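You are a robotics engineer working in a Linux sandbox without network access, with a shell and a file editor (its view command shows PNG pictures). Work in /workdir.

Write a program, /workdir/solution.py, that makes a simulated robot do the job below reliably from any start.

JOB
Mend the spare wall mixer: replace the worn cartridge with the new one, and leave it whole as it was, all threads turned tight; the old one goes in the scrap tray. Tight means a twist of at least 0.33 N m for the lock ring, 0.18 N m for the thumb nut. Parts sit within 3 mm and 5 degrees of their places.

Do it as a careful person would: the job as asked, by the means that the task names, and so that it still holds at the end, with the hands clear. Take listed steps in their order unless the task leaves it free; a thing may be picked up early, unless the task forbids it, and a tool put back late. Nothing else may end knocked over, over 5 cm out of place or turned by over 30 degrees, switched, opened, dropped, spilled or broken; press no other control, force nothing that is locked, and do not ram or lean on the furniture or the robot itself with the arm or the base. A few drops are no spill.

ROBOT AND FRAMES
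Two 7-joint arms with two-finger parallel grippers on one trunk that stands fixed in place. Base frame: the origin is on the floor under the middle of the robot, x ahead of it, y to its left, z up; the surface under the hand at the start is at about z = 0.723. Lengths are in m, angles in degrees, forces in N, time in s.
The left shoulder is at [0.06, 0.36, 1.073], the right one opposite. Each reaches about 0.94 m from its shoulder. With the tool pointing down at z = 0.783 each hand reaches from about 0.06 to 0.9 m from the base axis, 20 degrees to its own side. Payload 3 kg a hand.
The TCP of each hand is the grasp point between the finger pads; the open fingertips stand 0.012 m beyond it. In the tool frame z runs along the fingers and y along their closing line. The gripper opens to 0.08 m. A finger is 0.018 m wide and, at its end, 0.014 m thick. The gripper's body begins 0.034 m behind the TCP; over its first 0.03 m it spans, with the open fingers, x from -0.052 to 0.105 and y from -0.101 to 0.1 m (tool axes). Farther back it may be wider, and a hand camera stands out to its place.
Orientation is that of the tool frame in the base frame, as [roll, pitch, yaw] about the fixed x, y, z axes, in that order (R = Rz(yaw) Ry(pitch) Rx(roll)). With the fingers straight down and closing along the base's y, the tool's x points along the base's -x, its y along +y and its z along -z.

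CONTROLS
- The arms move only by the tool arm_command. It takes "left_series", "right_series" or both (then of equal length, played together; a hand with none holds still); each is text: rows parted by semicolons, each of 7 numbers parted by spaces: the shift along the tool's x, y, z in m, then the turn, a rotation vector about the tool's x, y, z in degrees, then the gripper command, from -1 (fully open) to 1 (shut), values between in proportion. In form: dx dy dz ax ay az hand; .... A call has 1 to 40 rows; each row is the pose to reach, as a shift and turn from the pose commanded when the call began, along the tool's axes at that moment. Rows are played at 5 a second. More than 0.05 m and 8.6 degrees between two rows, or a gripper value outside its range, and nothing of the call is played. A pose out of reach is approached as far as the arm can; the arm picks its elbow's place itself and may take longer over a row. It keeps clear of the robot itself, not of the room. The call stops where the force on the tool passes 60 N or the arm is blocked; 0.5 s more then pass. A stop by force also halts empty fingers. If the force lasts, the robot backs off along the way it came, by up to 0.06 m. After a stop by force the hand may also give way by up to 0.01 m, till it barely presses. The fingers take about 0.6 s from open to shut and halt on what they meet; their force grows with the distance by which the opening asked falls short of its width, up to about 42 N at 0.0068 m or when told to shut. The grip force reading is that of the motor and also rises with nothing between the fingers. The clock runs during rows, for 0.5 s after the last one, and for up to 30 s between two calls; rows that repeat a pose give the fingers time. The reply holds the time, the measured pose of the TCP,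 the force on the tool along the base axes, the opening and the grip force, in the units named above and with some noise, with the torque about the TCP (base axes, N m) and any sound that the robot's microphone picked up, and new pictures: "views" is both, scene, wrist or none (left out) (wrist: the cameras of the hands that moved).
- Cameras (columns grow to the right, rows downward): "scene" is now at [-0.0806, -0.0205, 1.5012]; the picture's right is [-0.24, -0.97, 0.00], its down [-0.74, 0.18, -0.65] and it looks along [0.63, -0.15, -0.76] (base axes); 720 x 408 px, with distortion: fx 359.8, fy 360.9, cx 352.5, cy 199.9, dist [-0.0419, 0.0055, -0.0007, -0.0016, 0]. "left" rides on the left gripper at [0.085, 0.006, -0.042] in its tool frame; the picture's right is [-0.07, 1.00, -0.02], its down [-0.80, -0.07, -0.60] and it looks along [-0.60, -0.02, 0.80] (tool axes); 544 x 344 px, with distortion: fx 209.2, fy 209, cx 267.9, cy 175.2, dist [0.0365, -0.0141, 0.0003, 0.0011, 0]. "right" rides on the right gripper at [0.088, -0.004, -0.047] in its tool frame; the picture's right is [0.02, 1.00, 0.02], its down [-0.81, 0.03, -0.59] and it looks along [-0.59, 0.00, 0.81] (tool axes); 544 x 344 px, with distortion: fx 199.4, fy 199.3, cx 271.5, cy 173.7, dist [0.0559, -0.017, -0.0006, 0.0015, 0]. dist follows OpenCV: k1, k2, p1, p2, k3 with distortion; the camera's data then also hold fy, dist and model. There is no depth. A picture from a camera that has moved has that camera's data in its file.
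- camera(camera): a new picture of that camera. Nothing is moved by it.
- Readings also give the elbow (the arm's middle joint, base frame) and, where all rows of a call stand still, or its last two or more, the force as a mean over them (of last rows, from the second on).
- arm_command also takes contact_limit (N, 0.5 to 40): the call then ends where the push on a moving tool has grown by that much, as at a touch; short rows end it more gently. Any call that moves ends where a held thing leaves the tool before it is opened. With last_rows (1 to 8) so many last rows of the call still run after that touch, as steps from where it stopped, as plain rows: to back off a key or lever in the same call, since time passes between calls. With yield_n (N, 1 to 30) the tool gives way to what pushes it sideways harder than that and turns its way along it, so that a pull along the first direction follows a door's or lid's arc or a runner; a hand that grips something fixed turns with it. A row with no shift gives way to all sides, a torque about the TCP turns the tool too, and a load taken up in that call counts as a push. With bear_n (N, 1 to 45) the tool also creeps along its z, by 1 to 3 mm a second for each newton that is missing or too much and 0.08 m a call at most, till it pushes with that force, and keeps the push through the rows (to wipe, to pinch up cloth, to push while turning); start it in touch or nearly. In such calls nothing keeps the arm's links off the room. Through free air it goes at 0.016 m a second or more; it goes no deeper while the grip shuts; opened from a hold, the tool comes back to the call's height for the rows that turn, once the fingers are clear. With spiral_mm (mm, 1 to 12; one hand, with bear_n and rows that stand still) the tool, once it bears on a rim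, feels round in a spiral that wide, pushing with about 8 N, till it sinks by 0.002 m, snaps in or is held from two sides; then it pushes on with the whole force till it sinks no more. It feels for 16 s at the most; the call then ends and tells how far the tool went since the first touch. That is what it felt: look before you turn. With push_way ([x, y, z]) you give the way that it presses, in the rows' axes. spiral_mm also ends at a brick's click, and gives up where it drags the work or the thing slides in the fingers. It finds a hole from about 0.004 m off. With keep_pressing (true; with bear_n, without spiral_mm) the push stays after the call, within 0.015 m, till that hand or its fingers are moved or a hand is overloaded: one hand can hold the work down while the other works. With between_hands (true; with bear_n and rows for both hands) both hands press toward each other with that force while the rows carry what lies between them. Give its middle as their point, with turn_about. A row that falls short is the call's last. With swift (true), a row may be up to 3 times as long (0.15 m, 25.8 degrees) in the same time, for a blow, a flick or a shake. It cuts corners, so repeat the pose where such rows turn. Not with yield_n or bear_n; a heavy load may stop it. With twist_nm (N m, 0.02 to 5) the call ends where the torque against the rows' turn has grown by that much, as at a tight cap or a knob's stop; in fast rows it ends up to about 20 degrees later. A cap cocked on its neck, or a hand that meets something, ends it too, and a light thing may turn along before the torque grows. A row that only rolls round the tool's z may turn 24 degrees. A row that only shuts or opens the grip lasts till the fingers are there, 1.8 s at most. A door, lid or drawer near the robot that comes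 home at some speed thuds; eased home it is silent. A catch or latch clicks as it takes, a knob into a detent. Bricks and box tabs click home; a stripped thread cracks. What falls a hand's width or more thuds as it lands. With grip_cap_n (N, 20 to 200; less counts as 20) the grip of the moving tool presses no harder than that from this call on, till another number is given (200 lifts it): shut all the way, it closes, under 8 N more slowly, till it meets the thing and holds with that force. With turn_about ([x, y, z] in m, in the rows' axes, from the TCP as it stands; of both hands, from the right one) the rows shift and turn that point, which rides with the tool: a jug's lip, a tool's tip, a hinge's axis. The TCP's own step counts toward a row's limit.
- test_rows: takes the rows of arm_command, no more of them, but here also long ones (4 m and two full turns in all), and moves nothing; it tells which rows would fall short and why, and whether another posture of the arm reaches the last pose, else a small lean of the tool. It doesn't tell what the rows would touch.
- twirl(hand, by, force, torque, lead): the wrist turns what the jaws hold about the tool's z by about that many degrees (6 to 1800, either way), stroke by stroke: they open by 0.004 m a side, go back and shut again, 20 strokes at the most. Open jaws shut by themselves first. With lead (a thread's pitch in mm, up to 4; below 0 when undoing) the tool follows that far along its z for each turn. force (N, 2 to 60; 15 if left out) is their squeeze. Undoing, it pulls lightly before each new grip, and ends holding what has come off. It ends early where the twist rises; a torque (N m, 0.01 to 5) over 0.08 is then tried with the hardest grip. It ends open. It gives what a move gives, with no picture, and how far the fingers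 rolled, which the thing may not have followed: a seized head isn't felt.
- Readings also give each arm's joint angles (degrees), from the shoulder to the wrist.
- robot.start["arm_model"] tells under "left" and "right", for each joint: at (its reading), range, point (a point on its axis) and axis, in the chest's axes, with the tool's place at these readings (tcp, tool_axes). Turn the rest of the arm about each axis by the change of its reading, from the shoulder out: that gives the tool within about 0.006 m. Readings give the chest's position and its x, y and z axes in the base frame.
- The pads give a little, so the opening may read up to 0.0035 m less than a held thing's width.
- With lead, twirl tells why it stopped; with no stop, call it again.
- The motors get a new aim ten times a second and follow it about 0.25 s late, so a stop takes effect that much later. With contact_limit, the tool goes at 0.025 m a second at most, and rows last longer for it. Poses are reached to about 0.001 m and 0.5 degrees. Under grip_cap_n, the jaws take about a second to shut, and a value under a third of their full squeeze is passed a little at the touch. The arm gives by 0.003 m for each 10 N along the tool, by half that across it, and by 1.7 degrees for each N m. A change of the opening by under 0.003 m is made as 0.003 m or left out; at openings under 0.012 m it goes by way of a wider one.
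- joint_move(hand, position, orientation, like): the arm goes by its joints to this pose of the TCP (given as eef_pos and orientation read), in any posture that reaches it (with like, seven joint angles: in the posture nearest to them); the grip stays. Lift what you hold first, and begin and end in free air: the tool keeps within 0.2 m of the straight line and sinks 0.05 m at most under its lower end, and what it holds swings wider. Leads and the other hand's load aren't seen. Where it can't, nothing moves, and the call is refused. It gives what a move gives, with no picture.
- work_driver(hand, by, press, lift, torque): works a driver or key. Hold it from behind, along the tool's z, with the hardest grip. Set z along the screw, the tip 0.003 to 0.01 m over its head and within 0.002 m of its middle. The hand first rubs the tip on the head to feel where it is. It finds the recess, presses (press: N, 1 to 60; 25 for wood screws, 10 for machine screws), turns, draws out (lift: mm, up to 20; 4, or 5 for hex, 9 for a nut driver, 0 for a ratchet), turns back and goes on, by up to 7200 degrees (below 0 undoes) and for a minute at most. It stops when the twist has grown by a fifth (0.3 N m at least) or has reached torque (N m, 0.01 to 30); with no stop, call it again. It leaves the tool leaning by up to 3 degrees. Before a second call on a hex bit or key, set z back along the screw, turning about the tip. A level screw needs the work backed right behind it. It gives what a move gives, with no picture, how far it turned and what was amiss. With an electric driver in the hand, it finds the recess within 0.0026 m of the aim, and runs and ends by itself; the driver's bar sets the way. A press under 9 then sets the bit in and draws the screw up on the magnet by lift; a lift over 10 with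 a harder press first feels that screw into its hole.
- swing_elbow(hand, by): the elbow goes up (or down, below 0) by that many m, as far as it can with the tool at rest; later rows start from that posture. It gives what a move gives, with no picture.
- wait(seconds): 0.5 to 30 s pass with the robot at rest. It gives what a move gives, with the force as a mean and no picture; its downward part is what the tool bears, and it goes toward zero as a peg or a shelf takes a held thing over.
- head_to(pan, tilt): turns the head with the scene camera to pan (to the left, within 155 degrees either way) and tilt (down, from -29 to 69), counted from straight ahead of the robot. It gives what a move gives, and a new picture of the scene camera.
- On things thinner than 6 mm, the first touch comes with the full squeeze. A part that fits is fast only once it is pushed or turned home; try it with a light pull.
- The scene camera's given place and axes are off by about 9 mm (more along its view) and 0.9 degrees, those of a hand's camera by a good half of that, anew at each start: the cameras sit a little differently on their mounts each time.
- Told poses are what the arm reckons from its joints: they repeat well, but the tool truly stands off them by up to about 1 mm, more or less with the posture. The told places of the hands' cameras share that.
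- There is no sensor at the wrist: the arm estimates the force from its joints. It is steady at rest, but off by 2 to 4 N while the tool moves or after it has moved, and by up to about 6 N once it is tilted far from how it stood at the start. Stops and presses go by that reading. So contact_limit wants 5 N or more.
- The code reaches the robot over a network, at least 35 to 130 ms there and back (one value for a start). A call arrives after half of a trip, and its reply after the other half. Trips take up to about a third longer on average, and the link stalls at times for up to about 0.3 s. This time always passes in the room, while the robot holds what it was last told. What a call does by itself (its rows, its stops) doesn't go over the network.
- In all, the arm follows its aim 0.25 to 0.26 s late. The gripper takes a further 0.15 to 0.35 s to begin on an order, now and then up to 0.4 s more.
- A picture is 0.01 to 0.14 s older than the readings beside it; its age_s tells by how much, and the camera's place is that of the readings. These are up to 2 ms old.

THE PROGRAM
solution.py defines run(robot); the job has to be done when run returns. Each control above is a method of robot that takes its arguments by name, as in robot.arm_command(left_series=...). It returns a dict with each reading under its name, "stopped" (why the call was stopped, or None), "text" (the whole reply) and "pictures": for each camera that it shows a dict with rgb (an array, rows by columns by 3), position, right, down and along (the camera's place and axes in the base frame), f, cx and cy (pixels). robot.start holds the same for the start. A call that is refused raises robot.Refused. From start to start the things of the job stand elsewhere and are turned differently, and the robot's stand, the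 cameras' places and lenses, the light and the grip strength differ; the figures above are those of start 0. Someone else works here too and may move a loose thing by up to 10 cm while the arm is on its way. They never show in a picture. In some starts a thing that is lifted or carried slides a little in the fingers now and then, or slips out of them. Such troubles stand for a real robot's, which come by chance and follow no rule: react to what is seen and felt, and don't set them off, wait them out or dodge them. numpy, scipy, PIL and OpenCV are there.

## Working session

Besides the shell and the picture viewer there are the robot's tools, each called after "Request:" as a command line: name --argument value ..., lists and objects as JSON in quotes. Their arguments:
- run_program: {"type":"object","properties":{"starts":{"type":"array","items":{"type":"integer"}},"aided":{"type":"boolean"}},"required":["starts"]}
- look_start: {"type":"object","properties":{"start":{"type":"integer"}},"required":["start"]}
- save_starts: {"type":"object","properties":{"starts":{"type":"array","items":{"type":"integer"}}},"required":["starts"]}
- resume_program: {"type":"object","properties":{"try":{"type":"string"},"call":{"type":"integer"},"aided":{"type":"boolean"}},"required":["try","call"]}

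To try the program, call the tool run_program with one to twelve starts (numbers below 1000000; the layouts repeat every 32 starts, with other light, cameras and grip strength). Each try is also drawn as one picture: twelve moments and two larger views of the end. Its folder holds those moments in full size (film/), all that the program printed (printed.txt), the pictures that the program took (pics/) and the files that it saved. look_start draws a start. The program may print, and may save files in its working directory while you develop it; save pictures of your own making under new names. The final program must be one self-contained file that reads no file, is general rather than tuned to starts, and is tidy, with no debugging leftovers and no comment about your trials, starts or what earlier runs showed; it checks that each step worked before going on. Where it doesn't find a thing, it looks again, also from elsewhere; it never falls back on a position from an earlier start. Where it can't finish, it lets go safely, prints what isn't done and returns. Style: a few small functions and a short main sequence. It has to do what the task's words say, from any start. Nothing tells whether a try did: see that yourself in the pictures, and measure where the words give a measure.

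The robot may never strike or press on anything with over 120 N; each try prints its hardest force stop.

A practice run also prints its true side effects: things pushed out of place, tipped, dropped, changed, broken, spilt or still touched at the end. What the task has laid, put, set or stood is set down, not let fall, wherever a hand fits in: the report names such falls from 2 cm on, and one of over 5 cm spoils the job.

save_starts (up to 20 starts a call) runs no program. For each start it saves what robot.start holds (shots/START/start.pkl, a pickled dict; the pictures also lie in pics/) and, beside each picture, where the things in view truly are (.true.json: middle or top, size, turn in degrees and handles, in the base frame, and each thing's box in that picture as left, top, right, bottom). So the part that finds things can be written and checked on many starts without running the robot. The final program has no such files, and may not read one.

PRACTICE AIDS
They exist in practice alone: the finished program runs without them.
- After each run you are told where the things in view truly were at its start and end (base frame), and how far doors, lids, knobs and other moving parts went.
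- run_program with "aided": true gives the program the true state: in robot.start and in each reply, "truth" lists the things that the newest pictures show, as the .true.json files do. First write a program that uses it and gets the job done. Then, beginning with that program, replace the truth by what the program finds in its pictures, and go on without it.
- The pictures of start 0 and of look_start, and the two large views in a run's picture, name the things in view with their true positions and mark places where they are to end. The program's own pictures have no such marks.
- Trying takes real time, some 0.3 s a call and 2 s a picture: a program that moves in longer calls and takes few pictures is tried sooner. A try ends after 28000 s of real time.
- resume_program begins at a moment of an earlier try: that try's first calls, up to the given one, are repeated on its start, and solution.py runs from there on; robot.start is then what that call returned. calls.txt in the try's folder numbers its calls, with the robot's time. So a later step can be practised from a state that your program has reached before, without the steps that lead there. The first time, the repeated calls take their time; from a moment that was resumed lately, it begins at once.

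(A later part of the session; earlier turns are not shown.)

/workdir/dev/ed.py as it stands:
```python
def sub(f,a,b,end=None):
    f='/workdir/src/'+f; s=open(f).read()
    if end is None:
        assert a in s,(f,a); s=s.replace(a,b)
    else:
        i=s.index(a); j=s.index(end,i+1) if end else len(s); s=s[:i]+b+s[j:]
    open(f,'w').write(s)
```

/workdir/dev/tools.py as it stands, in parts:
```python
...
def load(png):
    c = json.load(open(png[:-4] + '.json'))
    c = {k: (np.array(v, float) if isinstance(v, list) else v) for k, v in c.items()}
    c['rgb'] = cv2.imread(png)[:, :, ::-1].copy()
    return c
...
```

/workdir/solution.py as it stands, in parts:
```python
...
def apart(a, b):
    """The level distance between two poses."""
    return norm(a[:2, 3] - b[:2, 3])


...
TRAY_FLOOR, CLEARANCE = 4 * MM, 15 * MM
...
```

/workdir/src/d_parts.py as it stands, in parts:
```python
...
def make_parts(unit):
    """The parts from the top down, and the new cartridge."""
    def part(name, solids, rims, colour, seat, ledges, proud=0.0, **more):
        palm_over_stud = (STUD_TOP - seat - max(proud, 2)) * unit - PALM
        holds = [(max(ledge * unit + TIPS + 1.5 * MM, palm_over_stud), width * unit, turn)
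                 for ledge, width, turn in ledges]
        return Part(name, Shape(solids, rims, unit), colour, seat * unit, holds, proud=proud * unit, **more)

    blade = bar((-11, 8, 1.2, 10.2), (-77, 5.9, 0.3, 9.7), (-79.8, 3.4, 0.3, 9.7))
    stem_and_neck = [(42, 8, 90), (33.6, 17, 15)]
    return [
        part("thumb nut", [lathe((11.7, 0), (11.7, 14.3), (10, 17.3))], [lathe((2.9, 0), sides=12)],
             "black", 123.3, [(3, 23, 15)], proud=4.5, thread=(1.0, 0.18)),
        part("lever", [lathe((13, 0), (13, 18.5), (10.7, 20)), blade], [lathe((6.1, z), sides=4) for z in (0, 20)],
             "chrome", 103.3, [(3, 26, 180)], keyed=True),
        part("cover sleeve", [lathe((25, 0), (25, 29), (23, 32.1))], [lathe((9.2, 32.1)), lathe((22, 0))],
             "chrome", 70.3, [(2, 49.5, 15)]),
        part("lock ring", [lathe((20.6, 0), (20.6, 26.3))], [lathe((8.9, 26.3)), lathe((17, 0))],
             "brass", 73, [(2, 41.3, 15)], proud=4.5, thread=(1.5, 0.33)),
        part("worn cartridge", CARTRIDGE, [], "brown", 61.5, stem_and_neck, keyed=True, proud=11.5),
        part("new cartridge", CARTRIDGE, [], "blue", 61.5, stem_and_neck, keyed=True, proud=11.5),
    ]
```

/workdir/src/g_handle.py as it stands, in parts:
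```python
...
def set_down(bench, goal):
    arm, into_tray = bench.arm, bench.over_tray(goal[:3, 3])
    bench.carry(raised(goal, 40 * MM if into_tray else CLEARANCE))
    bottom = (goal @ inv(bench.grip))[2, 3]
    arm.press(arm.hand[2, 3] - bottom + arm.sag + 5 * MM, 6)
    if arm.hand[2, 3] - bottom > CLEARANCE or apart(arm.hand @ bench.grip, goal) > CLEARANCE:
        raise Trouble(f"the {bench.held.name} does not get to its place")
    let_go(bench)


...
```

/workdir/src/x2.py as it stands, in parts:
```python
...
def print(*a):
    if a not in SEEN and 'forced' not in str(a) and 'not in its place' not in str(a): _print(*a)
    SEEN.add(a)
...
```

```bash
cd /workdir; cat src/c_view.py src/f_find.py; cat src/z_dev.py
```

```text
# ---------------------------------------------------------------- pictures

class View:
    """A picture with its camera. `mount` corrects the camera's told place and axes."""

    def __init__(self, picture, mount=None, fingers=()):
        self.picture, self.fingers = picture, fingers
        self.rgb = np.asarray(picture["rgb"], np.float32)
        self.lens = np.array([[picture["f"], 0, picture["cx"]],
                              [0, picture.get("fy", picture["f"]), picture["cy"]], [0, 0, 1]])
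        self.distortion = np.array(picture.get("dist", np.zeros(5)), float)
        logs = np.log(cv2.GaussianBlur(self.rgb, (0, 0), 0.7) + 6)
        layers = [logs[..., 0] - logs[..., 1], logs[..., 0] - logs[..., 2], logs[..., 1]]
        self.red, self.warmth, self.light = (layer - np.median(layer) for layer in layers)
        self.fields = {}
        self.remount(np.zeros(6) if mount is None else mount)

    def remount(self, mount):
        told = np.array([self.picture[name] for name in ("right", "down", "along")], float)
        self.eye = self.picture["position"] + mount[:3] @ told
        self.axes = Rotation.from_rotvec(mount[3:]).as_matrix() @ told

    def pixels(self, points):
        local = (points - self.eye) @ self.axes.T
        x, y = (local[..., k] / np.maximum(local[..., 2], MM) for k in (0, 1))
        k1, k2, p1, p2, k3 = self.distortion
        rr = np.minimum(x * x + y * y, 4)
        gain = 1 + rr * (k1 + rr * (k2 + rr * k3))
        bent = [x * gain + 2 * p1 * x * y + p2 * (rr + 2 * x * x),
                y * gain + 2 * p2 * x * y + p1 * (rr + 2 * y * y)]
        return np.stack(bent, -1) * self.lens.diagonal()[:2] + self.lens[:2, 2]

    def sample(self, layer, points, outside=np.nan):
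        """The values of a picture layer where these points show."""
        rows_columns = np.moveaxis(self.pixels(points), -1, 0)[::-1]
        return ndimage.map_coordinates(np.where(self.free, layer, outside), rows_columns, float, 1, cval=outside)

    @cached_property
    def free(self):
        """Where the hand's own fingers are not in the way."""
        mask = np.ones(self.rgb.shape[:2], np.uint8)
        for corners in self.fingers:
            cv2.fillConvexPoly(mask, cv2.convexHull(self.pixels(corners).round().astype(np.int32)), 0)
        return mask > 0

    @cached_property
    def ridges(self):
        """Thin edges at twice the picture's size, as the cosine and sine of twice their direction."""
        image = cv2.resize(np.sqrt(self.rgb + 10), None, fx=2, fy=2, interpolation=cv2.INTER_CUBIC)
        dy, dx = np.gradient(cv2.GaussianBlur(image, (0, 0), 1.4), axis=(0, 1))
        doubled = ((dx + 1j * dy) ** 2).sum(2)
        slope, angle = np.sqrt(abs(doubled)), np.angle(doubled) / 2
        grid, across = np.indices(slope.shape), np.array([np.sin(angle), np.cos(angle)])
        beside = np.maximum(*(ndimage.map_coordinates(slope, grid + k * across, order=1) for k in (-1, 1)))
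        edges = -doubled * (slope > beside) / (slope ** 2 + (4 * np.median(slope)) ** 2 + 1e-6)
        return np.dstack([edges.real, edges.imag]).astype(np.float32)

    @cached_property
    def busy(self):
        """Which pixels have clear edges near them."""
        edges = cv2.GaussianBlur(norm(self.ridges, axis=2) ** 3, (0, 0), 8)[::2, ::2]
        return ndimage.maximum_filter(edges, 25) > 0.03

    def pale_spots(self):
        """How far each pixel is the middle of a small spot that is paler than all around it."""
        level = np.log(self.rgb[..., 0] + 20)
        xx, xy, yy = (ndimage.gaussian_filter(level, 2.2, order) for order in ((0, 2), (1, 1), (2, 0)))
        return ndimage.gaussian_filter(np.maximum(0, -xx - yy - np.hypot(xx - yy, 2 * xy)), 1.5) * 5

    def edge_match(self, starts, ends, blur):
        """For short lines in space: their images as complex numbers, and how well an edge runs along each."""
        if blur not in self.fields:
            self.fields[blur] = cv2.GaussianBlur(self.ridges, (0, 0), 2 * blur) * 5 * blur
        a, b = self.pixels(starts), self.pixels(ends)
        at, line = (a + b).T[::-1], (b - a) @ [1, 1j] + 1e-9
        cos, sin = (ndimage.map_coordinates(self.fields[blur][..., k], at + 0.5, order=1) for k in (0, 1))
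        free = ndimage.map_coordinates(self.free, at / 2, order=0)
        return line, np.where(free, ((cos + 1j * sin) * line.conj() / line).real, np.nan)


def outline_score(views, shape, poses, blur, shown=None):
    """For each pose, the share of the shape's outline that lies on edges in the pictures."""
    total, length = np.zeros(len(poses)), np.full(len(poses), 1e-6)
    turns, shifts = poses[:, :3, :3], poses[:, :3, 3]
    for k, view in enumerate(views):
        outline = shape.outline(np.einsum("nij,ni->nj", turns, view.eye - shifts))
        which, piece = np.nonzero(outline if shown is None else outline & shown[k])
        middles = np.einsum("nij,nj->ni", turns[which], shape.points[piece]) + shifts[which]
        halves = np.einsum("nij,nj->ni", turns[which], shape.spans[piece]) / 2
        line, match = view.edge_match(middles - halves, middles + halves, blur)
        total += np.bincount(which, abs(line) * np.nan_to_num(match), len(poses))
        length += np.bincount(which, abs(line) * np.where(np.isnan(match), 0.3, 1), len(poses))
    return total / length


def weakest_score(views, shape, frame):
    """The outline's score in the direction where it is worst, so that a straight edge alone counts for nothing."""
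    sums = np.full(2, 1e-6)
    for view in views:
        eye = placed(inv(frame), view.eye)
        shown = shape.outline(eye) & ~shape.hides(shape.points, eye)
        starts, ends = (placed(frame, shape.points + half * shape.spans)[shown] for half in (-0.5, 0.5))
        line, match = view.edge_match(starts, ends, 0.7)
        weights = np.array([np.nan_to_num(match), np.where(np.isnan(match), 0.3, 1)])
        sums += weights @ abs(line) - abs(weights @ (line ** 2 / abs(line)))
    return sums[0] / sums[1]


def fit_outline(views, shape, guess, spread):
    """The best pose near the guess, and its score. `spread` is the doubt in each argument of pose(), in level axes."""
    random = np.random.default_rng(0)
    pivot = pose(*placed(guess, shape.middle), bearing(guess[:, 1]) - 90)
    offset = inv(pivot) @ guess
    best, scatter = np.zeros(6), np.diag(np.square(spread))
    for blur in (2, 2, 1.2, 1.2, 1.2, 0.7, 0.7, 0.7, 0.7):
        shown = [~shape.hides(shape.points, placed(inv(guess), view.eye)) for view in views]
        trials = np.vstack([best, random.multivariate_normal(best, scatter, 300)])
        scores = outline_score(views, shape, pivot @ pose(*trials.T) @ offset, blur, shown)
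        leaders = trials[np.argsort(-scores)[:30]]
        best, scatter = leaders[0], 1.5 * np.cov(leaders.T)
        guess = pivot @ pose(*best) @ offset
    return guess, scores.max()


# ---------------------------------------------------------------- finding things

MOUNT, PLACE, EVERYTHING = slice(0, 6), slice(6, 9), slice(0, 11)  # the unknowns of fit_mixer
ROUGH_TABLE, TABLE_FRONT = 0.723, 0.32  # about how high the table is, and how near it may come
GOOD_MATCH = 0.25


def spot_board(views):
    """The mixer's rough pose from the sides and the ends of its wooden board."""
    step = 5 * MM
    grid = level_grid([TABLE_FRONT + 0.8, 0, ROUGH_TABLE + 15 * MM], 0.7, step)
    seen = np.array([view.sample(COLOURS["wood"](view), grid) for view in views])
    wood = np.nansum(seen, 0) / np.maximum(np.isfinite(seen).sum(0), 1)
    best, found = 0.1, None
    for yaw in range(-60, 61, 3):
        beyond = abs(placed(pose(yaw=-yaw), level_grid(0, 0.18, step)))[..., :2] - [0.06, 0.136]
        score = norm(grid[..., :2], axis=2) < 1.1
        for axis in (0, 1):
            inner, outer = ((abs(beyond.max(2) - mid) < 0.0125) & (beyond.argmax(2) == axis) for mid in (-0.012, 0.018))
            kernel = inner / inner.sum() - outer / outer.sum()
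            score = score * cv2.filter2D(wood, -1, kernel, borderType=cv2.BORDER_REPLICATE).clip(0)
        if score.max() > best:
            best, found = score.max(), pose(*grid.reshape(-1, 3)[score.argmax(), :2], ROUGH_TABLE, yaw)
    if found is None:
        raise Trouble("the mixer's board does not show")
    return found


def find_mark(view, point, red, reach):
    """The pixel of a small round spot near this point that is redder, or else bluer, than its ground."""
    grid = level_grid(point, reach + 8 * MM, 0.5 * MM)
    patch = view.sample(view.red if red else -view.warmth, grid)
    if np.isnan(patch).any():
        return None
    disc = cv2.getStructuringElement(cv2.MORPH_ELLIPSE, (25, 25))
    spots = cv2.morphologyEx(cv2.GaussianBlur(patch, (0, 0), 1).astype(np.float32), cv2.MORPH_TOPHAT, disc)
    peak = (cv2.GaussianBlur(spots, (0, 0), 3) * (norm(grid - point, axis=2) < reach)).argmax()
    labels = ndimage.label(spots > 0.4 * spots.flat[peak])[0]
    blob = labels == labels.flat[peak]
    if spots.flat[peak] < 0.2 or blob.sum() < 30:
        return None
    narrow, wide = 4 * np.sqrt(np.linalg.eigvalsh(np.cov(grid[blob][:, :2].T)))
    if wide > min(12 * MM, 1.5 * narrow):
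        return None
    return view.pixels(np.average(grid[blob], 0, np.minimum(spots[blob] / spots.flat[peak] - 0.4, 0.3)))


def fit_mixer(bench, views, unknowns):
    """Fits the camera's mount and the mixer's place, turn and size to the marks. Tells whether they agree."""
    mount = np.zeros(6) if bench.arm.mount is None else bench.arm.mount
    values = np.r_[mount, numbers(bench.mixer)[:4], bench.unit / MM]

    def marks(trial):
        values[unknowns] = trial
        for view in views:
            view.remount(values[MOUNT])
        return placed(pose(*values[6:10]), MARKS * values[10] * MM)

    def misses(trial):
        points = marks(trial)
        return np.concatenate([view.pixels(points[k]) - pixel for view, k, pixel in seen] + [20 * values[MOUNT]])

    for reach in (5, 4) if unknowns == PLACE else (16, 10, 5, 4):
        seen = [(view, k, pixel) for k, point in enumerate(marks(values[unknowns])) for view in views
                if (pixel := find_mark(view, point, k == 0, reach * MM)) is not None]
        loss = "soft_l1" if reach > 5 else "cauchy"
        fit = least_squares(misses, values[unknowns].copy(), loss=loss, f_scale=0.5, x_scale="jac")
        agreeing = (norm(misses(fit.x)[:-6].reshape(-1, 2), axis=1) < 1).sum()
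    if agreeing < 2 * len(views) + 1:
        return False
    bench.arm.mount, bench.mixer, bench.unit = values[MOUNT], pose(*values[6:10]), values[10] * MM
    return True


def survey_mixer(bench):
    """Shifted views give the mixer's size, turned and leaning ones the camera's mount."""
    middle = raised(bench.mixer, 0.05)
    heading = bench.arm.heading(middle) - bearing(middle[:, 0])
    turns = [pose(pitch=-40), pose(roll=-35), pose(roll=35),
             *pose(yaw=heading + np.array([90, 70, 0, -70, -90]), pitch=[0, -30, 0, -30, 0])]
    stands = [pose(z=0.25), pose(y=0.09, z=0.17), pose(y=-0.09, z=0.17), pose(x=-0.15, z=0.1),
              *(turn @ pose(z=0.15) for turn in turns)]
    if not fit_mixer(bench, [bench.look_from(middle @ stand) for stand in stands], EVERYTHING):
        raise Trouble("the marks on the mixer do not show")


def find_mixer(bench):
    """Finds the mixer, first in the opening pictures and else by turning the head."""
    def pictures():
        yield bench.robot.start["pictures"]
        for pan, tilt in itertools.product((0, 25, -25), (48, 60)):
            for arm in bench.arms:
                arm.move(arm.home)
            yield bench.robot.head_to(pan=pan, tilt=tilt)["pictures"]

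    for shown in pictures():
        try:
            bench.mixer = spot_board([View(picture) for picture in shown.values()])
            bench.arms.sort(key=lambda arm: norm(bench.mixer[:3, 3] - arm.shoulder))
            bench.arm, idle = bench.arms
            idle.move(idle.home)
            bench.mixer = spot_board([bench.look_from(raised(bench.mixer, 0.3))])
            return survey_mixer(bench)
        except Trouble as trouble:
            print(f"Looking again: {trouble}.")
    raise Trouble("the mixer is nowhere to be seen")


def spot_tray(bench, view):
    """The pose of the red tray if the picture shows its four sides, or None."""
    grid = level_grid([*view.eye[:2], bench.mixer[2, 3] + 26 * MM], 0.4, 2 * MM)
    red = view.sample(COLOURS["red"](view), grid)
    labels = ndimage.label(ndimage.binary_opening(red > 0.5))[0]
    if not labels.any():
        return None
    blob = labels == np.bincount(labels[labels > 0]).argmax()
    centre, sides, yaw = cv2.minAreaRect(grid[blob][:, :2].astype(np.float32))
    if min(sides) < 0.075 or max(sides) > 0.17 or np.isnan(red[ndimage.binary_dilation(blob)]).sum() > 35:
        return None
    yaw += 90 * (sides[0] > sides[1])
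    return pose(*centre, bench.mixer[2, 3], wrapped(2 * yaw) / 2)


def find_tray(bench):
    first = placed(bench.mixer, [0, -0.15, 0]) if bench.tray is None else bench.tray[:3, 3]
    for view in bench.look_about(first):
        if (tray := spot_tray(bench, view)) is not None:
            bench.tray = tray
            return
    raise Trouble("the scrap tray is nowhere to be seen")


def colour_share(views, part, poses):
    """For each pose, how much of the part's body shows in its colour."""
    points = part.shape.core @ poses[:, :3, :3].transpose(0, 2, 1) + poses[:, None, :3, 3]
    seen = np.hstack([view.sample(COLOURS[part.colour](view), points) for view in views])
    return np.nansum(seen, 1) / (np.isfinite(seen).sum(1) + 1)


def likely_poses(views, part, spots, rests, alike=45):
    """Of these resting poses on these spots, the best few with their scores. They differ in place or by this turn."""
    spots = spots[colour_share(views, part, pose(*spots.T) @ rests[0]) > 0.35]
    if not len(spots):
        return
    batches = np.array_split(pose(*spots.T), len(spots) * len(rests) // 2000 + 1)
    scores = np.concatenate([outline_score(views, part.shape, (some[:, None] @ rests).reshape(-1, 4, 4), 2)
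                             for some in batches]).reshape(len(spots), -1)
    turns, least = np.linspace(0, 360, len(rests), endpoint=False), 0.7 * max(GOOD_MATCH, scores.max())
    for _ in range(4):
        spot, rest = np.unravel_index(scores.argmax(), scores.shape)
        if scores[spot, rest] > least:
            yield pose(*spots[spot]) @ rests[rest], scores[spot, rest]
        scores[np.ix_(norm(spots - spots[spot], axis=1) < 20 * MM, abs(wrapped(turns - turns[rest])) <= alike)] = 0


def turned_to_key(views, part, found, unit):
    """The pose of the new cartridge, turned to where its key shows as a pale spot."""
    poses = found @ pose(yaw=np.arange(0, 360, 3))
    scores = outline_score(views, part.shape, poses, 1)
    keys = (poses @ [-14.3 * unit, 0, 18.5 * unit, 1])[:, :3]
    for view in views:
        hidden = part.shape.hides(placed(inv(found), keys + 0.03 * (view.eye - keys)), placed(inv(found), view.eye))
        scores += ~hidden * (view.sample(view.pale_spots(), keys, 0.01) - 0.01)
    return fit_outline(views, part.shape, poses[scores.argmax()], [MM, MM, 0, 3, 0, 0])[0]


def matches(bench, views, part, centre, fallen):
    """The fitted poses, with scores, of the part near the centre: on the mixer, upright, or fallen in any way."""
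    if apart(pose(*centre), bench.mixer) < 40 * MM:
        spots = raised(bench.seat(part), np.arange(0, entry(bench, part), MM))[:, :3, 3]
        for guess, _ in likely_poses(views, part, spots, pose(yaw=bearing(bench.mixer[:, 0])) @ part.rests[0]):
            yield fit_outline(views, part.shape, guess, [MM, MM, MM, 3 * part.keyed, 1, 1])
    spots = bench.floor(level_grid(centre, 20 * MM, 2.5 * MM).reshape(-1, 3))
    for rests in part.rests if fallen else part.rests[:1]:
        for guess, _ in likely_poses(views, part, spots, rests):
            found, score = fit_outline(views, part.shape, guess, [MM, MM, 0.6 * MM, 4 * (len(rests) > 1), 0, 0])
            yield found, score
            if fallen:
                roll = 15 * (abs(found[2, 0]) < 0.5)
                leaning, score = fit_outline(views, part.shape, found, [3 * MM, 3 * MM, 4 * MM, 5, 15, roll])
                yield leaning, 0.8 * score


def measure(bench, part, guess, fallen=False):
    """Looks closely for the part near the guessed pose. Tells whether it is there."""
    heights = placed(guess, part.shape.points)[:, 2]
    top = max(heights.max(), heights.min() + 0.8 * part.shape.points[:, 2].max())  # it may be standing after all
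    centre = np.r_[placed(guess, part.shape.middle)[:2], top]
    views = bench.look_around(centre)
    found, score = max(matches(bench, views, part, centre, fallen), key=lambda match: match[1], default=(guess, 0))
    score = min(score, 1.4 * weakest_score(views, part.shape, found))
    doubt = {"chrome": 1.3, "black": 1}.get(part.colour, 0.85) if fallen else 0.8
    if score < doubt * GOOD_MATCH or colour_share(views, part, found[None])[0] < 0.55:
        return False
    part.pose = found
    if part.colour == "blue" and part.upright and norm((found - bench.seat(part))[:3, 3]) > 4 * MM:
        part.pose = turned_to_key(views, part, found, bench.unit)
    return True


def sightings(bench, view, part):
    """The three likeliest poses of the part on the table, from one wide picture."""
    spots = bench.floor(level_grid(view.eye + 0.25 * view.axes[2], 0.26, 4 * MM).reshape(-1, 3))
    vacant = (bench.headroom(bench.parts)(spots) > -20 * MM) & (bench.behind(spots) < 0) & (spots[:, 0] > TABLE_FRONT)
    spots = spots[vacant & (view.sample(view.busy, spots) > 0)]
    guesses = [guess for rests in part.rests for guess in likely_poses([view], part, spots, rests, 180)]
    return [guess for guess, _ in sorted(guesses, key=lambda guess: -guess[1])[:3]]


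def search(bench, part):
    """Looks for the part all over the table."""
    for view in bench.look_about(part.trace):
        if any(measure(bench, part, guess, True) for guess in sightings(bench, view, part)):
            return
    raise Trouble(f"the {part.name} is nowhere to be seen")


def locate(bench, part):
    """Finds the part: where it was left or lost, or else anywhere."""
    if part.pose is not None:
        if measure(bench, part, part.pose, not part.upright):
            return
        part.trace, part.pose = part.middle, None
    elif apart(pose(*part.trace), bench.mixer) < 0.06 and measure(bench, part, bench.seat(part)):
        return
    elif measure(bench, part, pose(*bench.floor(part.trace)), True):
        return
    search(bench, part)




# ======== DEV ONLY ========
import pickle, time, traceback, warnings
warnings.simplefilter('ignore')
np.set_printoptions(precision=1, suppress=True, linewidth=220)
LOG, IMS, TRUE, STATE = [], [], {}, {'n': 0, 't': 0, 'bench': None, 'depth': 0}
NAMES = {'lever': 'mixer lever'}
def log(*a):
    LOG.append('%4d %6.1f ' % (STATE['n'], STATE['t']) + ' ' * STATE['depth'] + ' '.join(str(x) for x in a))
def rel(T):
    b = STATE['bench']; v = numbers(inv(b.mixer) @ T); v[:3] *= 1000
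    return v
class Spy:
    def __init__(s, robot):
        s.robot, s.start, s.calls = robot, robot.start, []
        s.note(robot.start)
    def note(s, r):
        for t in r.get('truth') or []:
            o, b = TRUE.get(t['name']), STATE['bench']
            held = bool(b and b.held and b.held.name in t['name'])
            if o and 'centre' in t and not held and not o['held'] and norm(np.subtract(o['centre'], t['centre'])) > 0.014:
                log('** MOVED', t['name'], 'since', o['n'], o['centre'], o['yaw'], '->', t['centre'], t['yaw'], t['tilt'], 'hand', b.arm.hand[:3, 3] * 1000)
            inhand = None
            if held and 'centre' in t and b.arm.name + '_eef_pos' in r:
                H = pose(*r[b.arm.name + '_eef_pos'], *r[b.arm.name + '_orientation'][::-1]) @ TOOL
                inhand = np.r_[placed(inv(H), t['centre']) * 1000, wrapped(t['yaw'] - bearing(H[:, 0])), t['tilt']]
                if o and o.get('inhand') is not None and b.arm.gap == 0:
                    d = inhand - o['inhand']; d[3] = wrapped(d[3])
                    if norm(d[:3]) > 1.8 or abs(d[3:]).max() > 2.5: log('** SLID', t['name'], d, 'open %.1f' % (1000 * r[b.arm.name + '_opening']))
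            TRUE[t['name']] = dict(t, n=STATE['n'], held=held, inhand=inhand)
    def __getattr__(s, name):
        def f(**kw):
            if STATE['n'] > STATE.get('cap', 1500) and name != 'head_to': raise RuntimeError('too many calls')
            r = getattr(s.robot, name)(**kw)
            STATE['n'] += 1; STATE['t'] = r.get('time', STATE['t']); s.note(r)
            b = STATE['bench']
            s.calls.append((STATE['n'], name, kw, {k: v for k, v in r.items() if k != 'pictures'}, b and dict(mixer=b.mixer, unit=b.unit, mount=b.arm.mount, hand=b.arm.hand, opening=b.arm.opening, held=b.held and b.held.name, grip=b.grip, tray=b.tray, poses={p.name: p.pose for p in b.parts})))
            for p in (r.get('pictures') or {}).values(): p['n'] = STATE['n']
            opts = {k: v for k, v in kw.items() if 'series' not in k and k != 'camera'}
            if name not in ('camera', 'head_to', 'test_rows') and (r.get('stopped') or opts):
                h = kw.get('hand') or ('left' if 'left_series' in kw else 'right')
                z = (r[h + '_eef_pos'][2] - b.mixer[2, 3]) * 1000 if b.mixer is not None else 0
                log('.', name, opts, 'z %.1f open %.1f' % (z, 1000 * r[h + '_opening']), 'F', r[h + '_wrist_force'], r.get('fingers rolled', ''), (r.get('stopped') or '').replace('the force on the tool changed by as much as was asked; the commanded pose now lies on the row\'s line, as far along as the tool got', 'TOUCH')[:260])
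            if 'heard' in r['text']: log('** ', [l for l in r['text'].split('\n') if 'heard' in l])
            return r
        return f
def draw(v, sh, T, size=260, text=''):
    eye = placed(inv(T), v.eye); m = sh.outline(eye) & ~sh.hides(sh.points, eye)
    uv = v.pixels(placed(T, sh.points[m])); d = v.pixels(placed(T, sh.points[m] + sh.spans[m] * .15)) - uv
    h, w = v.rgb.shape[:2]; q = np.clip(uv, 0, [w, h]); c = (q.max(0) + q.min(0)) / 2
    z = min(6, size / ((q.max(0) - q.min(0)).max() + 24))
    A = np.array([[-z, 0, size / 2 + z * c[0]], [0, -z, size / 2 + z * c[1]]])
    rgb = v.rgb.copy(); rgb[~v.free] *= [1, .8, .8]
    im = cv2.warpAffine(rgb, A, (size, size), flags=cv2.INTER_CUBIC).clip(0, 255); im = (255 * (im / 255) ** .65).astype(np.uint8)
    for a, b in zip((uv - d) @ A[:, :2].T + A[:, 2], (uv + d) @ A[:, :2].T + A[:, 2]):
        if abs(a).max() < 5000: cv2.line(im, tuple((a * 16).astype(int).tolist()), tuple((b * 16).astype(int).tolist()), (0, 255, 0), 1, cv2.LINE_AA, 4)
    cv2.putText(im, text, (3, 13), 0, .45, (255, 255, 0), 1)
    return im
def true_of(part):
    t = TRUE.get(NAMES.get(part.name, part.name)); b = STATE['bench']
    if not t: return ''
    c = placed(inv(b.mixer), [*t['centre'][:2], t['foot_top_z'][0]]) * 1000
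    return 'TRUE@%d %s yaw %.0f tilt %s' % (t['n'], c, wrapped(t['yaw'] + 90 - bearing(b.mixer[:, 0])), t['tilt'])
def wrap(name, after=None, before=None):
    f = globals()[name]
    def g(*a, **k):
        if before: log(name, before(*a, **k)); STATE['depth'] += 1
        t = time.process_time()
        try: r = f(*a, **k)
        except Trouble as e:
            log('!!', name, e); raise
        finally:
            if before: STATE['depth'] -= 1
        if after: log(name, '->', after(r, *a, **k), '(%.0fs)' % (time.process_time() - t) if time.process_time() - t > 3 else '')
        return r
    globals()[name] = g
def _fit(r, views, shape, guess, spread, *a, **k):
    part = [p for p in STATE['bench'].parts if p.shape is shape][0]
    try: IMS.append(draw(views[-1], shape, r[0], text='%d %s %.2f' % (views[-1].picture.get('n', 0), part.name, r[1])))
    except Exception: pass
    return '%s x%d %.2f at %s tilt %.0f %s' % (part.name, len(views), r[1], rel(r[0]), tilt_of(r[0]), true_of(part))
wrap('fit_outline', _fit)
wrap('fit_mixer', lambda r, b, v, u: '%s %s s %.3f mount %s' % (r, np.round(numbers(b.mixer)[:4] * [1000, 1000, 1000, 1], 2).tolist(), b.unit * 1000, None if b.arm.mount is None else b.arm.mount * 1000))
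wrap('spot_tray', lambda r, b, v: '%s true %s' % (None if r is None else numbers(r)[:4] * [1000, 1000, 1000, 1], [TRUE.get('scrap tray', {}).get(k) for k in ('centre', 'yaw')]))
wrap('choose_grip', lambda r, *a, **k: r and '%s %s w %.1f' % (r[0].name, rel(r[1]), r[2] * 1000))
wrap("measure", lambda r, b, p, *a: r and 'MEASURED %s %s tilt %.0f %s' % (p.name, rel(p.pose), tilt_of(p.pose), true_of(p)))
wrap('grasp', lambda r, b, *a: 'opening %.1f' % (b.arm.opening * 1000))
for _n in ('take_off', 'scrap', 'fit', 'park', 'insert', 'locate', 'tip_over', 'search', 'clear_around', 'rake_out'): wrap(_n, before=lambda b, p, *a, **k: p.name)
wrap('set_down', before=lambda b, g: rel(g))
_push = Arm.push
def _lpush(self, force):
    n = len(self.robot.calls); _push(self, force)
    log('push', ' | '.join('%.1f %.0f,%.0f,%.0f' % (1000 * (c[3][self.name + '_eef_pos'][2] - STATE['bench'].mixer[2, 3]), *c[3][self.name + '_wrist_force']) for c in self.robot.calls[n:]))
Arm.push = _lpush
_init = Bench.__init__
def _binit(self, robot):
    _init(self, robot); STATE['bench'] = self
Bench.__init__ = _binit
_run = run
def run(robot):
    spy = Spy(robot); spy.Refused = robot.Refused; t = time.process_time()
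    try: _run(spy)
    except Exception: log(traceback.format_exc()); print(traceback.format_exc()[-100:])
    try:
        spy.head_to(pan=5, tilt=52)
        for p in STATE['bench'].parts: log('END', p.name, 'seat %.1f' % (p.seat * 1000), true_of(p))
    except Exception: log(traceback.format_exc())
    print('calls', STATE['n'], 'time', STATE['t'], 'cpu %.0f' % (time.process_time() - t))
    open('log.txt', 'w').write('\n'.join(LOG) + '\n')
    pickle.dump(spy.calls, open('calls.pkl', 'wb'))
    for k in range(0, len(IMS), 35):
        ims = IMS[k:k + 35]; ims += [np.zeros_like(ims[0])] * (-len(ims) % 7)
        cv2.imwrite('fits%d.jpg' % (k // 35), np.vstack([np.hstack(ims[j:j + 7]) for j in range(0, len(ims), 7)])[..., ::-1])
```

```bash
cd /workdir; ls tries 2>/dev/null | tail -3; cat dev/lg; d=$(ls -d */053_start178); grep -n '!!' $d/log.txt | head; grep -n '\*\*' $d/log.txt | head
```

```text
#!/bin/bash
# lg RUN from to
awk -v a=${2:-0} -v b=${3:-99999} '($1+0>=a && $1+0<=b)' /workdir/runs/$1/log.txt | grep -v "measure -> True\| locate " | sed -e 's/  */ /g; s/\[ /[/g; s/fit_outline -> /FIT /; s/arm_command //; s/stopped in row [0-9]* ([a-z]* hand): //; s/.hand.: .[a-z]*., //; s/.contact_limit.: //; s/the commanded pose is now the measured one//' | cut -c1-${W:-200}
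129: 272  658.7  !! grasp the jaws did not close on the new cartridge
130: 272  658.7  !! fit the jaws did not close on the new cartridge
```

```bash
cd /workdir; W=200 dev/lg 053_start178 250 305
```

```text
 256 627.5 FIT worn cartridge x3 0.43 at [-110.4 -224. 4.6 -5.1 0. 0. ] tilt 0 TRUE@256 [-111.9 -224. 4.4] yaw -4 tilt 0 
 256 627.5 FIT worn cartridge x3 0.41 at [-110.5 -224.1 4.5 83.4 0. 0. ] tilt 0 TRUE@256 [-111.9 -224. 4.4] yaw -4 tilt 0 
 256 627.5 FIT worn cartridge x3 0.40 at [-110.5 -224.1 4.5 -94.9 0. 0. ] tilt 0 TRUE@256 [-111.9 -224. 4.4] yaw -4 tilt 0 
 256 627.5 FIT worn cartridge x3 0.32 at [-110.4 -224.2 4.4 135.9 0. 0. ] tilt 0 TRUE@256 [-111.9 -224. 4.4] yaw -4 tilt 0 
 256 627.5 measure -> MEASURED worn cartridge [-110.4 -224. 4.6 -5.1 0. 0. ] tilt 0 TRUE@256 [-111.9 -224. 4.4] yaw -4 tilt 0 
 256 627.5 fit new cartridge
 263 643.1 FIT new cartridge x3 0.38 at [19. -166.8 -0.3 -152.5 0. 0. ] tilt 0 TRUE@263 [17.1 -167.2 0.4] yaw 28 tilt 0 
 263 643.1 FIT new cartridge x3 0.36 at [19.1 -166.7 -0.2 -61.1 0. 0. ] tilt 0 TRUE@263 [17.1 -167.2 0.4] yaw 28 tilt 0 
 263 643.1 FIT new cartridge x3 0.38 at [19. -166.7 -0.4 117.7 0. 0. ] tilt 0 TRUE@263 [17.1 -167.2 0.4] yaw 28 tilt 0 
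 263 643.1 FIT new cartridge x3 0.35 at [18.7 -166.8 -0.8 21.2 0. 0. ] tilt 0 TRUE@263 [17.1 -167.2 0.4] yaw 28 tilt 0 
 263 643.1 FIT new cartridge x3 0.40 at [19. -166.7 -0.4 27.9 0. 0. ] tilt 0 TRUE@263 [17.1 -167.2 0.4] yaw 28 tilt 0 
 263 643.1 measure -> MEASURED new cartridge [19. -166.7 -0.4 27.9 0. 0. ] tilt 0 TRUE@263 [17.1 -167.2 0.4] yaw 28 tilt 0 (4s)
 263 643.1 choose_grip -> left [19. -166.7 60.5 27.9 0. 0. ] w 9.0 
 266 649.6 FIT new cartridge x1 0.46 at [20. -166.4 -0.4 27.9 0. 0. ] tilt 0 TRUE@266 [17.1 -167.2 0.4] yaw 28 tilt 0 
 268 654.8 . {10} z 60.6 open 28.8 F [-0.6, 0.4, 1.5] 
 272 658.7 !! grasp the jaws did not close on the new cartridge
 272 658.7 !! fit the jaws did not close on the new cartridge
 274 660.5 . {6} z 58.9 open 26.5 F [-0.4, -1.1, 1.2] 
 278 665.9 fit new cartridge
 285 677.1 FIT new cartridge x3 0.39 at [18.8 -166.5 0.2 -150.5 0. 0. ] tilt 0 TRUE@285 [18.1 -167.3 0.4] yaw 28 tilt 0 
 285 677.1 FIT new cartridge x3 0.39 at [18.8 -166.5 0.1 121.3 0. 0. ] tilt 0 TRUE@285 [18.1 -167.3 0.4] yaw 28 tilt 0 
 285 677.1 FIT new cartridge x3 0.37 at [18.8 -166.5 0.2 -58.7 0. 0. ] tilt 0 TRUE@285 [18.1 -167.3 0.4] yaw 28 tilt 0 
 285 677.1 FIT new cartridge x3 0.37 at [18.9 -166.5 -0.1 22.2 0. 0. ] tilt 0 TRUE@285 [18.1 -167.3 0.4] yaw 28 tilt 0 
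 285 677.1 FIT new cartridge x3 0.42 at [18.8 -166.5 0.1 29.5 0. 0. ] tilt 0 TRUE@285 [18.1 -167.3 0.4] yaw 28 tilt 0 
 285 677.1 measure -> MEASURED new cartridge [18.8 -166.5 0.1 29.5 0. 0. ] tilt 0 TRUE@285 [18.1 -167.3 0.4] yaw 28 tilt 0 (3s)
 285 677.1 choose_grip -> left [18.8 -166.5 61. 29.5 0. 0. ] w 9.0 
 288 683.8 FIT new cartridge x1 0.43 at [19.2 -166.6 0.1 29.5 0. 0. ] tilt 0 TRUE@288 [18.1 -167.3 0.4] yaw 28 tilt 0 
 290 689.0 . {10} z 61.5 open 29.4 F [0.0, 1.7, 2.7] 
 294 692.6 grasp -> opening 9.2 
 294 692.6 insert new cartridge
 298 704.2 fit_mixer -> True [630.3, 215.37, 714.68, 4.64] s 1.128 mount [1.9 7.8 15.3 6.9 1.4 -2.4] 
 298 704.2 FIT new cartridge x1 0.39 at [0.8 -1.1 108.5 1.3 0. -0.2] tilt 0 TRUE@298 [-1.3 -0.3 108.3] yaw 2 tilt 1 
 302 709.1 . {7} z 145.7 open 9.0 F [-0.5, -0.2, 1.2] 
 303 711.2 . {7} z 142.8 open 9.0 F [-0.3, -0.8, 2.6] TOUCH
```

```bash
cd /workdir; python3 - <<'E'
import pickle
c=pickle.load(open('runs/053_start178/calls.pkl','rb'))
for n,name,kw,r,b in c:
    if 266<=n<=278 or 288<=n<=295:
        s=kw.get('left_series','')
        print(n,name,r['time'],s.count(';')+1,s.split(';')[-1],r['left_eef_pos'],r['left_opening'],r['left_grasp_force'],r.get('stopped'))
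print([x for x in c if x[0]==272][0][3]['text'])
E
```

```text
Traceback (most recent call last):
  File "<stdin>", line 6, in <module>
KeyError: 'time'
```

```bash
cd /workdir; python3 - <<'E'
import pickle
c=pickle.load(open('runs/053_start178/calls.pkl','rb'))
for n,name,kw,r,b in c:
    if (266<=n<=278 or 288<=n<=295) and name!='camera':
        s=kw.get('left_series','')
        print(n,name,r['time'],s.count(';')+1,s.split(';')[-1],r['left_eef_pos'],r['left_opening'],r['left_grasp_force'],r.get('stopped'))
print([x for x in c if x[0]==272][0][3]['text'])
E
```

```text
267 arm_command 651.4 1 0.00000 0.00000 -0.00000 0.00000 0.00000 -0.00000 0.27439 [0.6622, 0.0505, 0.828] 0.0288 0.2 None
268 arm_command 654.8 14  -0.00009 -0.00018 0.05286 0.00000 0.00000 -0.00000 0.27439 [0.6624, 0.0502, 0.7752] 0.0288 0.0 None
269 arm_command 655.6 1 -0.00062 0.00014 -0.00000 0.20018 -0.09964 -0.20375 0.27439 [0.6625, 0.0502, 0.7757] 0.0288 0.1 None
270 arm_command 656.6 1 -0.00053 0.00020 0.00050 -0.50035 0.19911 -0.20445 0.27439 [0.6633, 0.0507, 0.7749] 0.0288 0.1 None
271 arm_command 657.3 1 0.00041 0.00021 -0.00030 0.19974 -0.10052 0.29625 0.27439 [0.6634, 0.0506, 0.775] 0.0288 0.1 None
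272 arm_command 658.7 1 0.00000 0.00000 0.00000 0.00000 0.00000 -0.00000 1.00000 [0.6634, 0.0507, 0.7748] 0.0164 47.9 None
273 arm_command 659.7 1 0.00000 0.00000 0.00000 0.00000 0.00000 -0.00000 0.34000 [0.6634, 0.0508, 0.7747] 0.0265 0.0 None
274 arm_command 660.5 1 -0.00000 -0.00001 0.00190 0.00000 0.00000 -0.00000 0.34000 [0.663, 0.0506, 0.7735] 0.0265 0.0 None
275 arm_command 661.7 1 -0.00000 0.00000 0.00000 0.00000 0.00000 -0.00000 0.09000 [0.6629, 0.0507, 0.7735] 0.0363 0.1 None
276 arm_command 663.3 5  0.00012 0.00024 -0.07000 0.00000 -0.00000 0.00000 0.09000 [0.6627, 0.051, 0.8438] 0.0363 0.1 None
277 arm_command 664.5 1 0.00000 0.00000 0.00000 -0.00000 -0.00000 0.00000 1.00000 [0.6628, 0.051, 0.8433] 0.0 33.2 None
278 arm_command 665.9 1 -0.00000 0.00000 0.00000 0.00000 0.00000 -0.00000 -1.00000 [0.6628, 0.051, 0.8433] 0.0798 0.1 None
289 arm_command 685.6 1 0.00000 -0.00000 0.00000 0.00000 0.00000 0.00000 0.27439 [0.6628, 0.0515, 0.8284] 0.0294 0.0 None
290 arm_command 689.0 14  0.00009 0.00000 0.05273 0.00000 0.00000 0.00000 0.27439 [0.6629, 0.0517, 0.7761] 0.0294 0.0 None
291 arm_command 689.8 1 0.00065 -0.00055 -0.00000 0.09979 0.10021 -0.24013 0.27439 [0.663, 0.0506, 0.7763] 0.0294 0.0 None
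292 arm_command 690.6 1 0.00012 0.00042 0.00020 0.09979 0.10021 -0.24013 0.27439 [0.6621, 0.0505, 0.7764] 0.0294 0.0 None
293 arm_command 691.4 1 -0.00069 -0.00000 0.00030 -0.40023 -0.09909 0.26013 0.27439 [0.6626, 0.0507, 0.7758] 0.0294 0.0 None
294 arm_command 692.6 1 0.00000 0.00000 0.00000 -0.00000 0.00000 0.00000 1.00000 [0.6626, 0.0507, 0.776] 0.0092 48.4 None
295 arm_command 697.8 22  0.08032 0.11574 -0.01500 0.02303 0.00000 13.19375 1.00000 [0.5314, 0.102, 0.7909] 0.009 47.5 None
time: 658.7
left_eef_pos: [0.6634, 0.0507, 0.7748]
left_orientation: [179.8, -0.1, -147.7]
left_wrist_force: [-0.8, -0.3, 1.2]
left_mean force: [-0.78, -0.53, 1.06]
left_ft_torque: [-0.14, 0.01, -0.01]
left_opening: 0.0164
left_grasp_force: 47.9
left_joint angles: [29.8, 46.7, -2.9, 94.7, 3.3, 39.0, 57.5]
left_elbow: [0.311, 0.2211, 1.2299]
right_eef_pos: [0.3602, -0.5199, 1.0802]
right_orientation: [180.0, 0.0, 179.9]
right_wrist_force: [0.8, 0.8, -0.5]
right_mean force: [0.8, 0.74, -0.43]
right_ft_torque: [0.13, 0.26, 0.1]
right_opening: 0.08
right_grasp_force: 0.0
right_joint angles: [-7.2, -40.4, -18.8, 152.6, -13.1, 66.9, -16.4]
right_elbow: [-0.0879, -0.3679, 1.3639]
left joints allow a turn about the tool's z of: [300.0, -80.0]
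chest position: [-0.0, -0.0, 1.073]
chest axes: [[1.0, 0.0, 0.0], [0.0, 1.0, 0.0], [0.0, 0.0, 1.0]]
head pan, tilt: [10.5, 47.9]
```

```bash
cd /workdir/dev; cat ed.py; cat > e.py <<'E'
from ed import sub
sub('g_handle.py', "    if arm.hand[2, 3] - bottom > CLEARANCE or apart(", "    if arm.hand[2, 3] - bottom > 2 * CLEARANCE or apart(")
sub('d_parts.py', "stem_and_neck = [(42, 8, 90)", "stem_and_neck = [(42.6, 8, 90)")
E
python3 e.py; cd ..; ./build.sh; grep -n "2 \* CLEARANCE\|42.6" solution.py
```

```text
def sub(f,a,b,end=None):
    f='/workdir/src/'+f; s=open(f).read()
    if end is None:
        assert a in s,(f,a); s=s.replace(a,b)
    else:
        i=s.index(a); j=s.index(end,i+1) if end else len(s); s=s[:i]+b+s[j:]
    open(f,'w').write(s)
1467 ../solution.py
478:    stem_and_neck = [(42.6, 8, 90), (33.6, 17, 15)]
1063:    if arm.hand[2, 3] - bottom > 2 * CLEARANCE or apart(arm.hand @ bench.grip, goal) > CLEARANCE:
```

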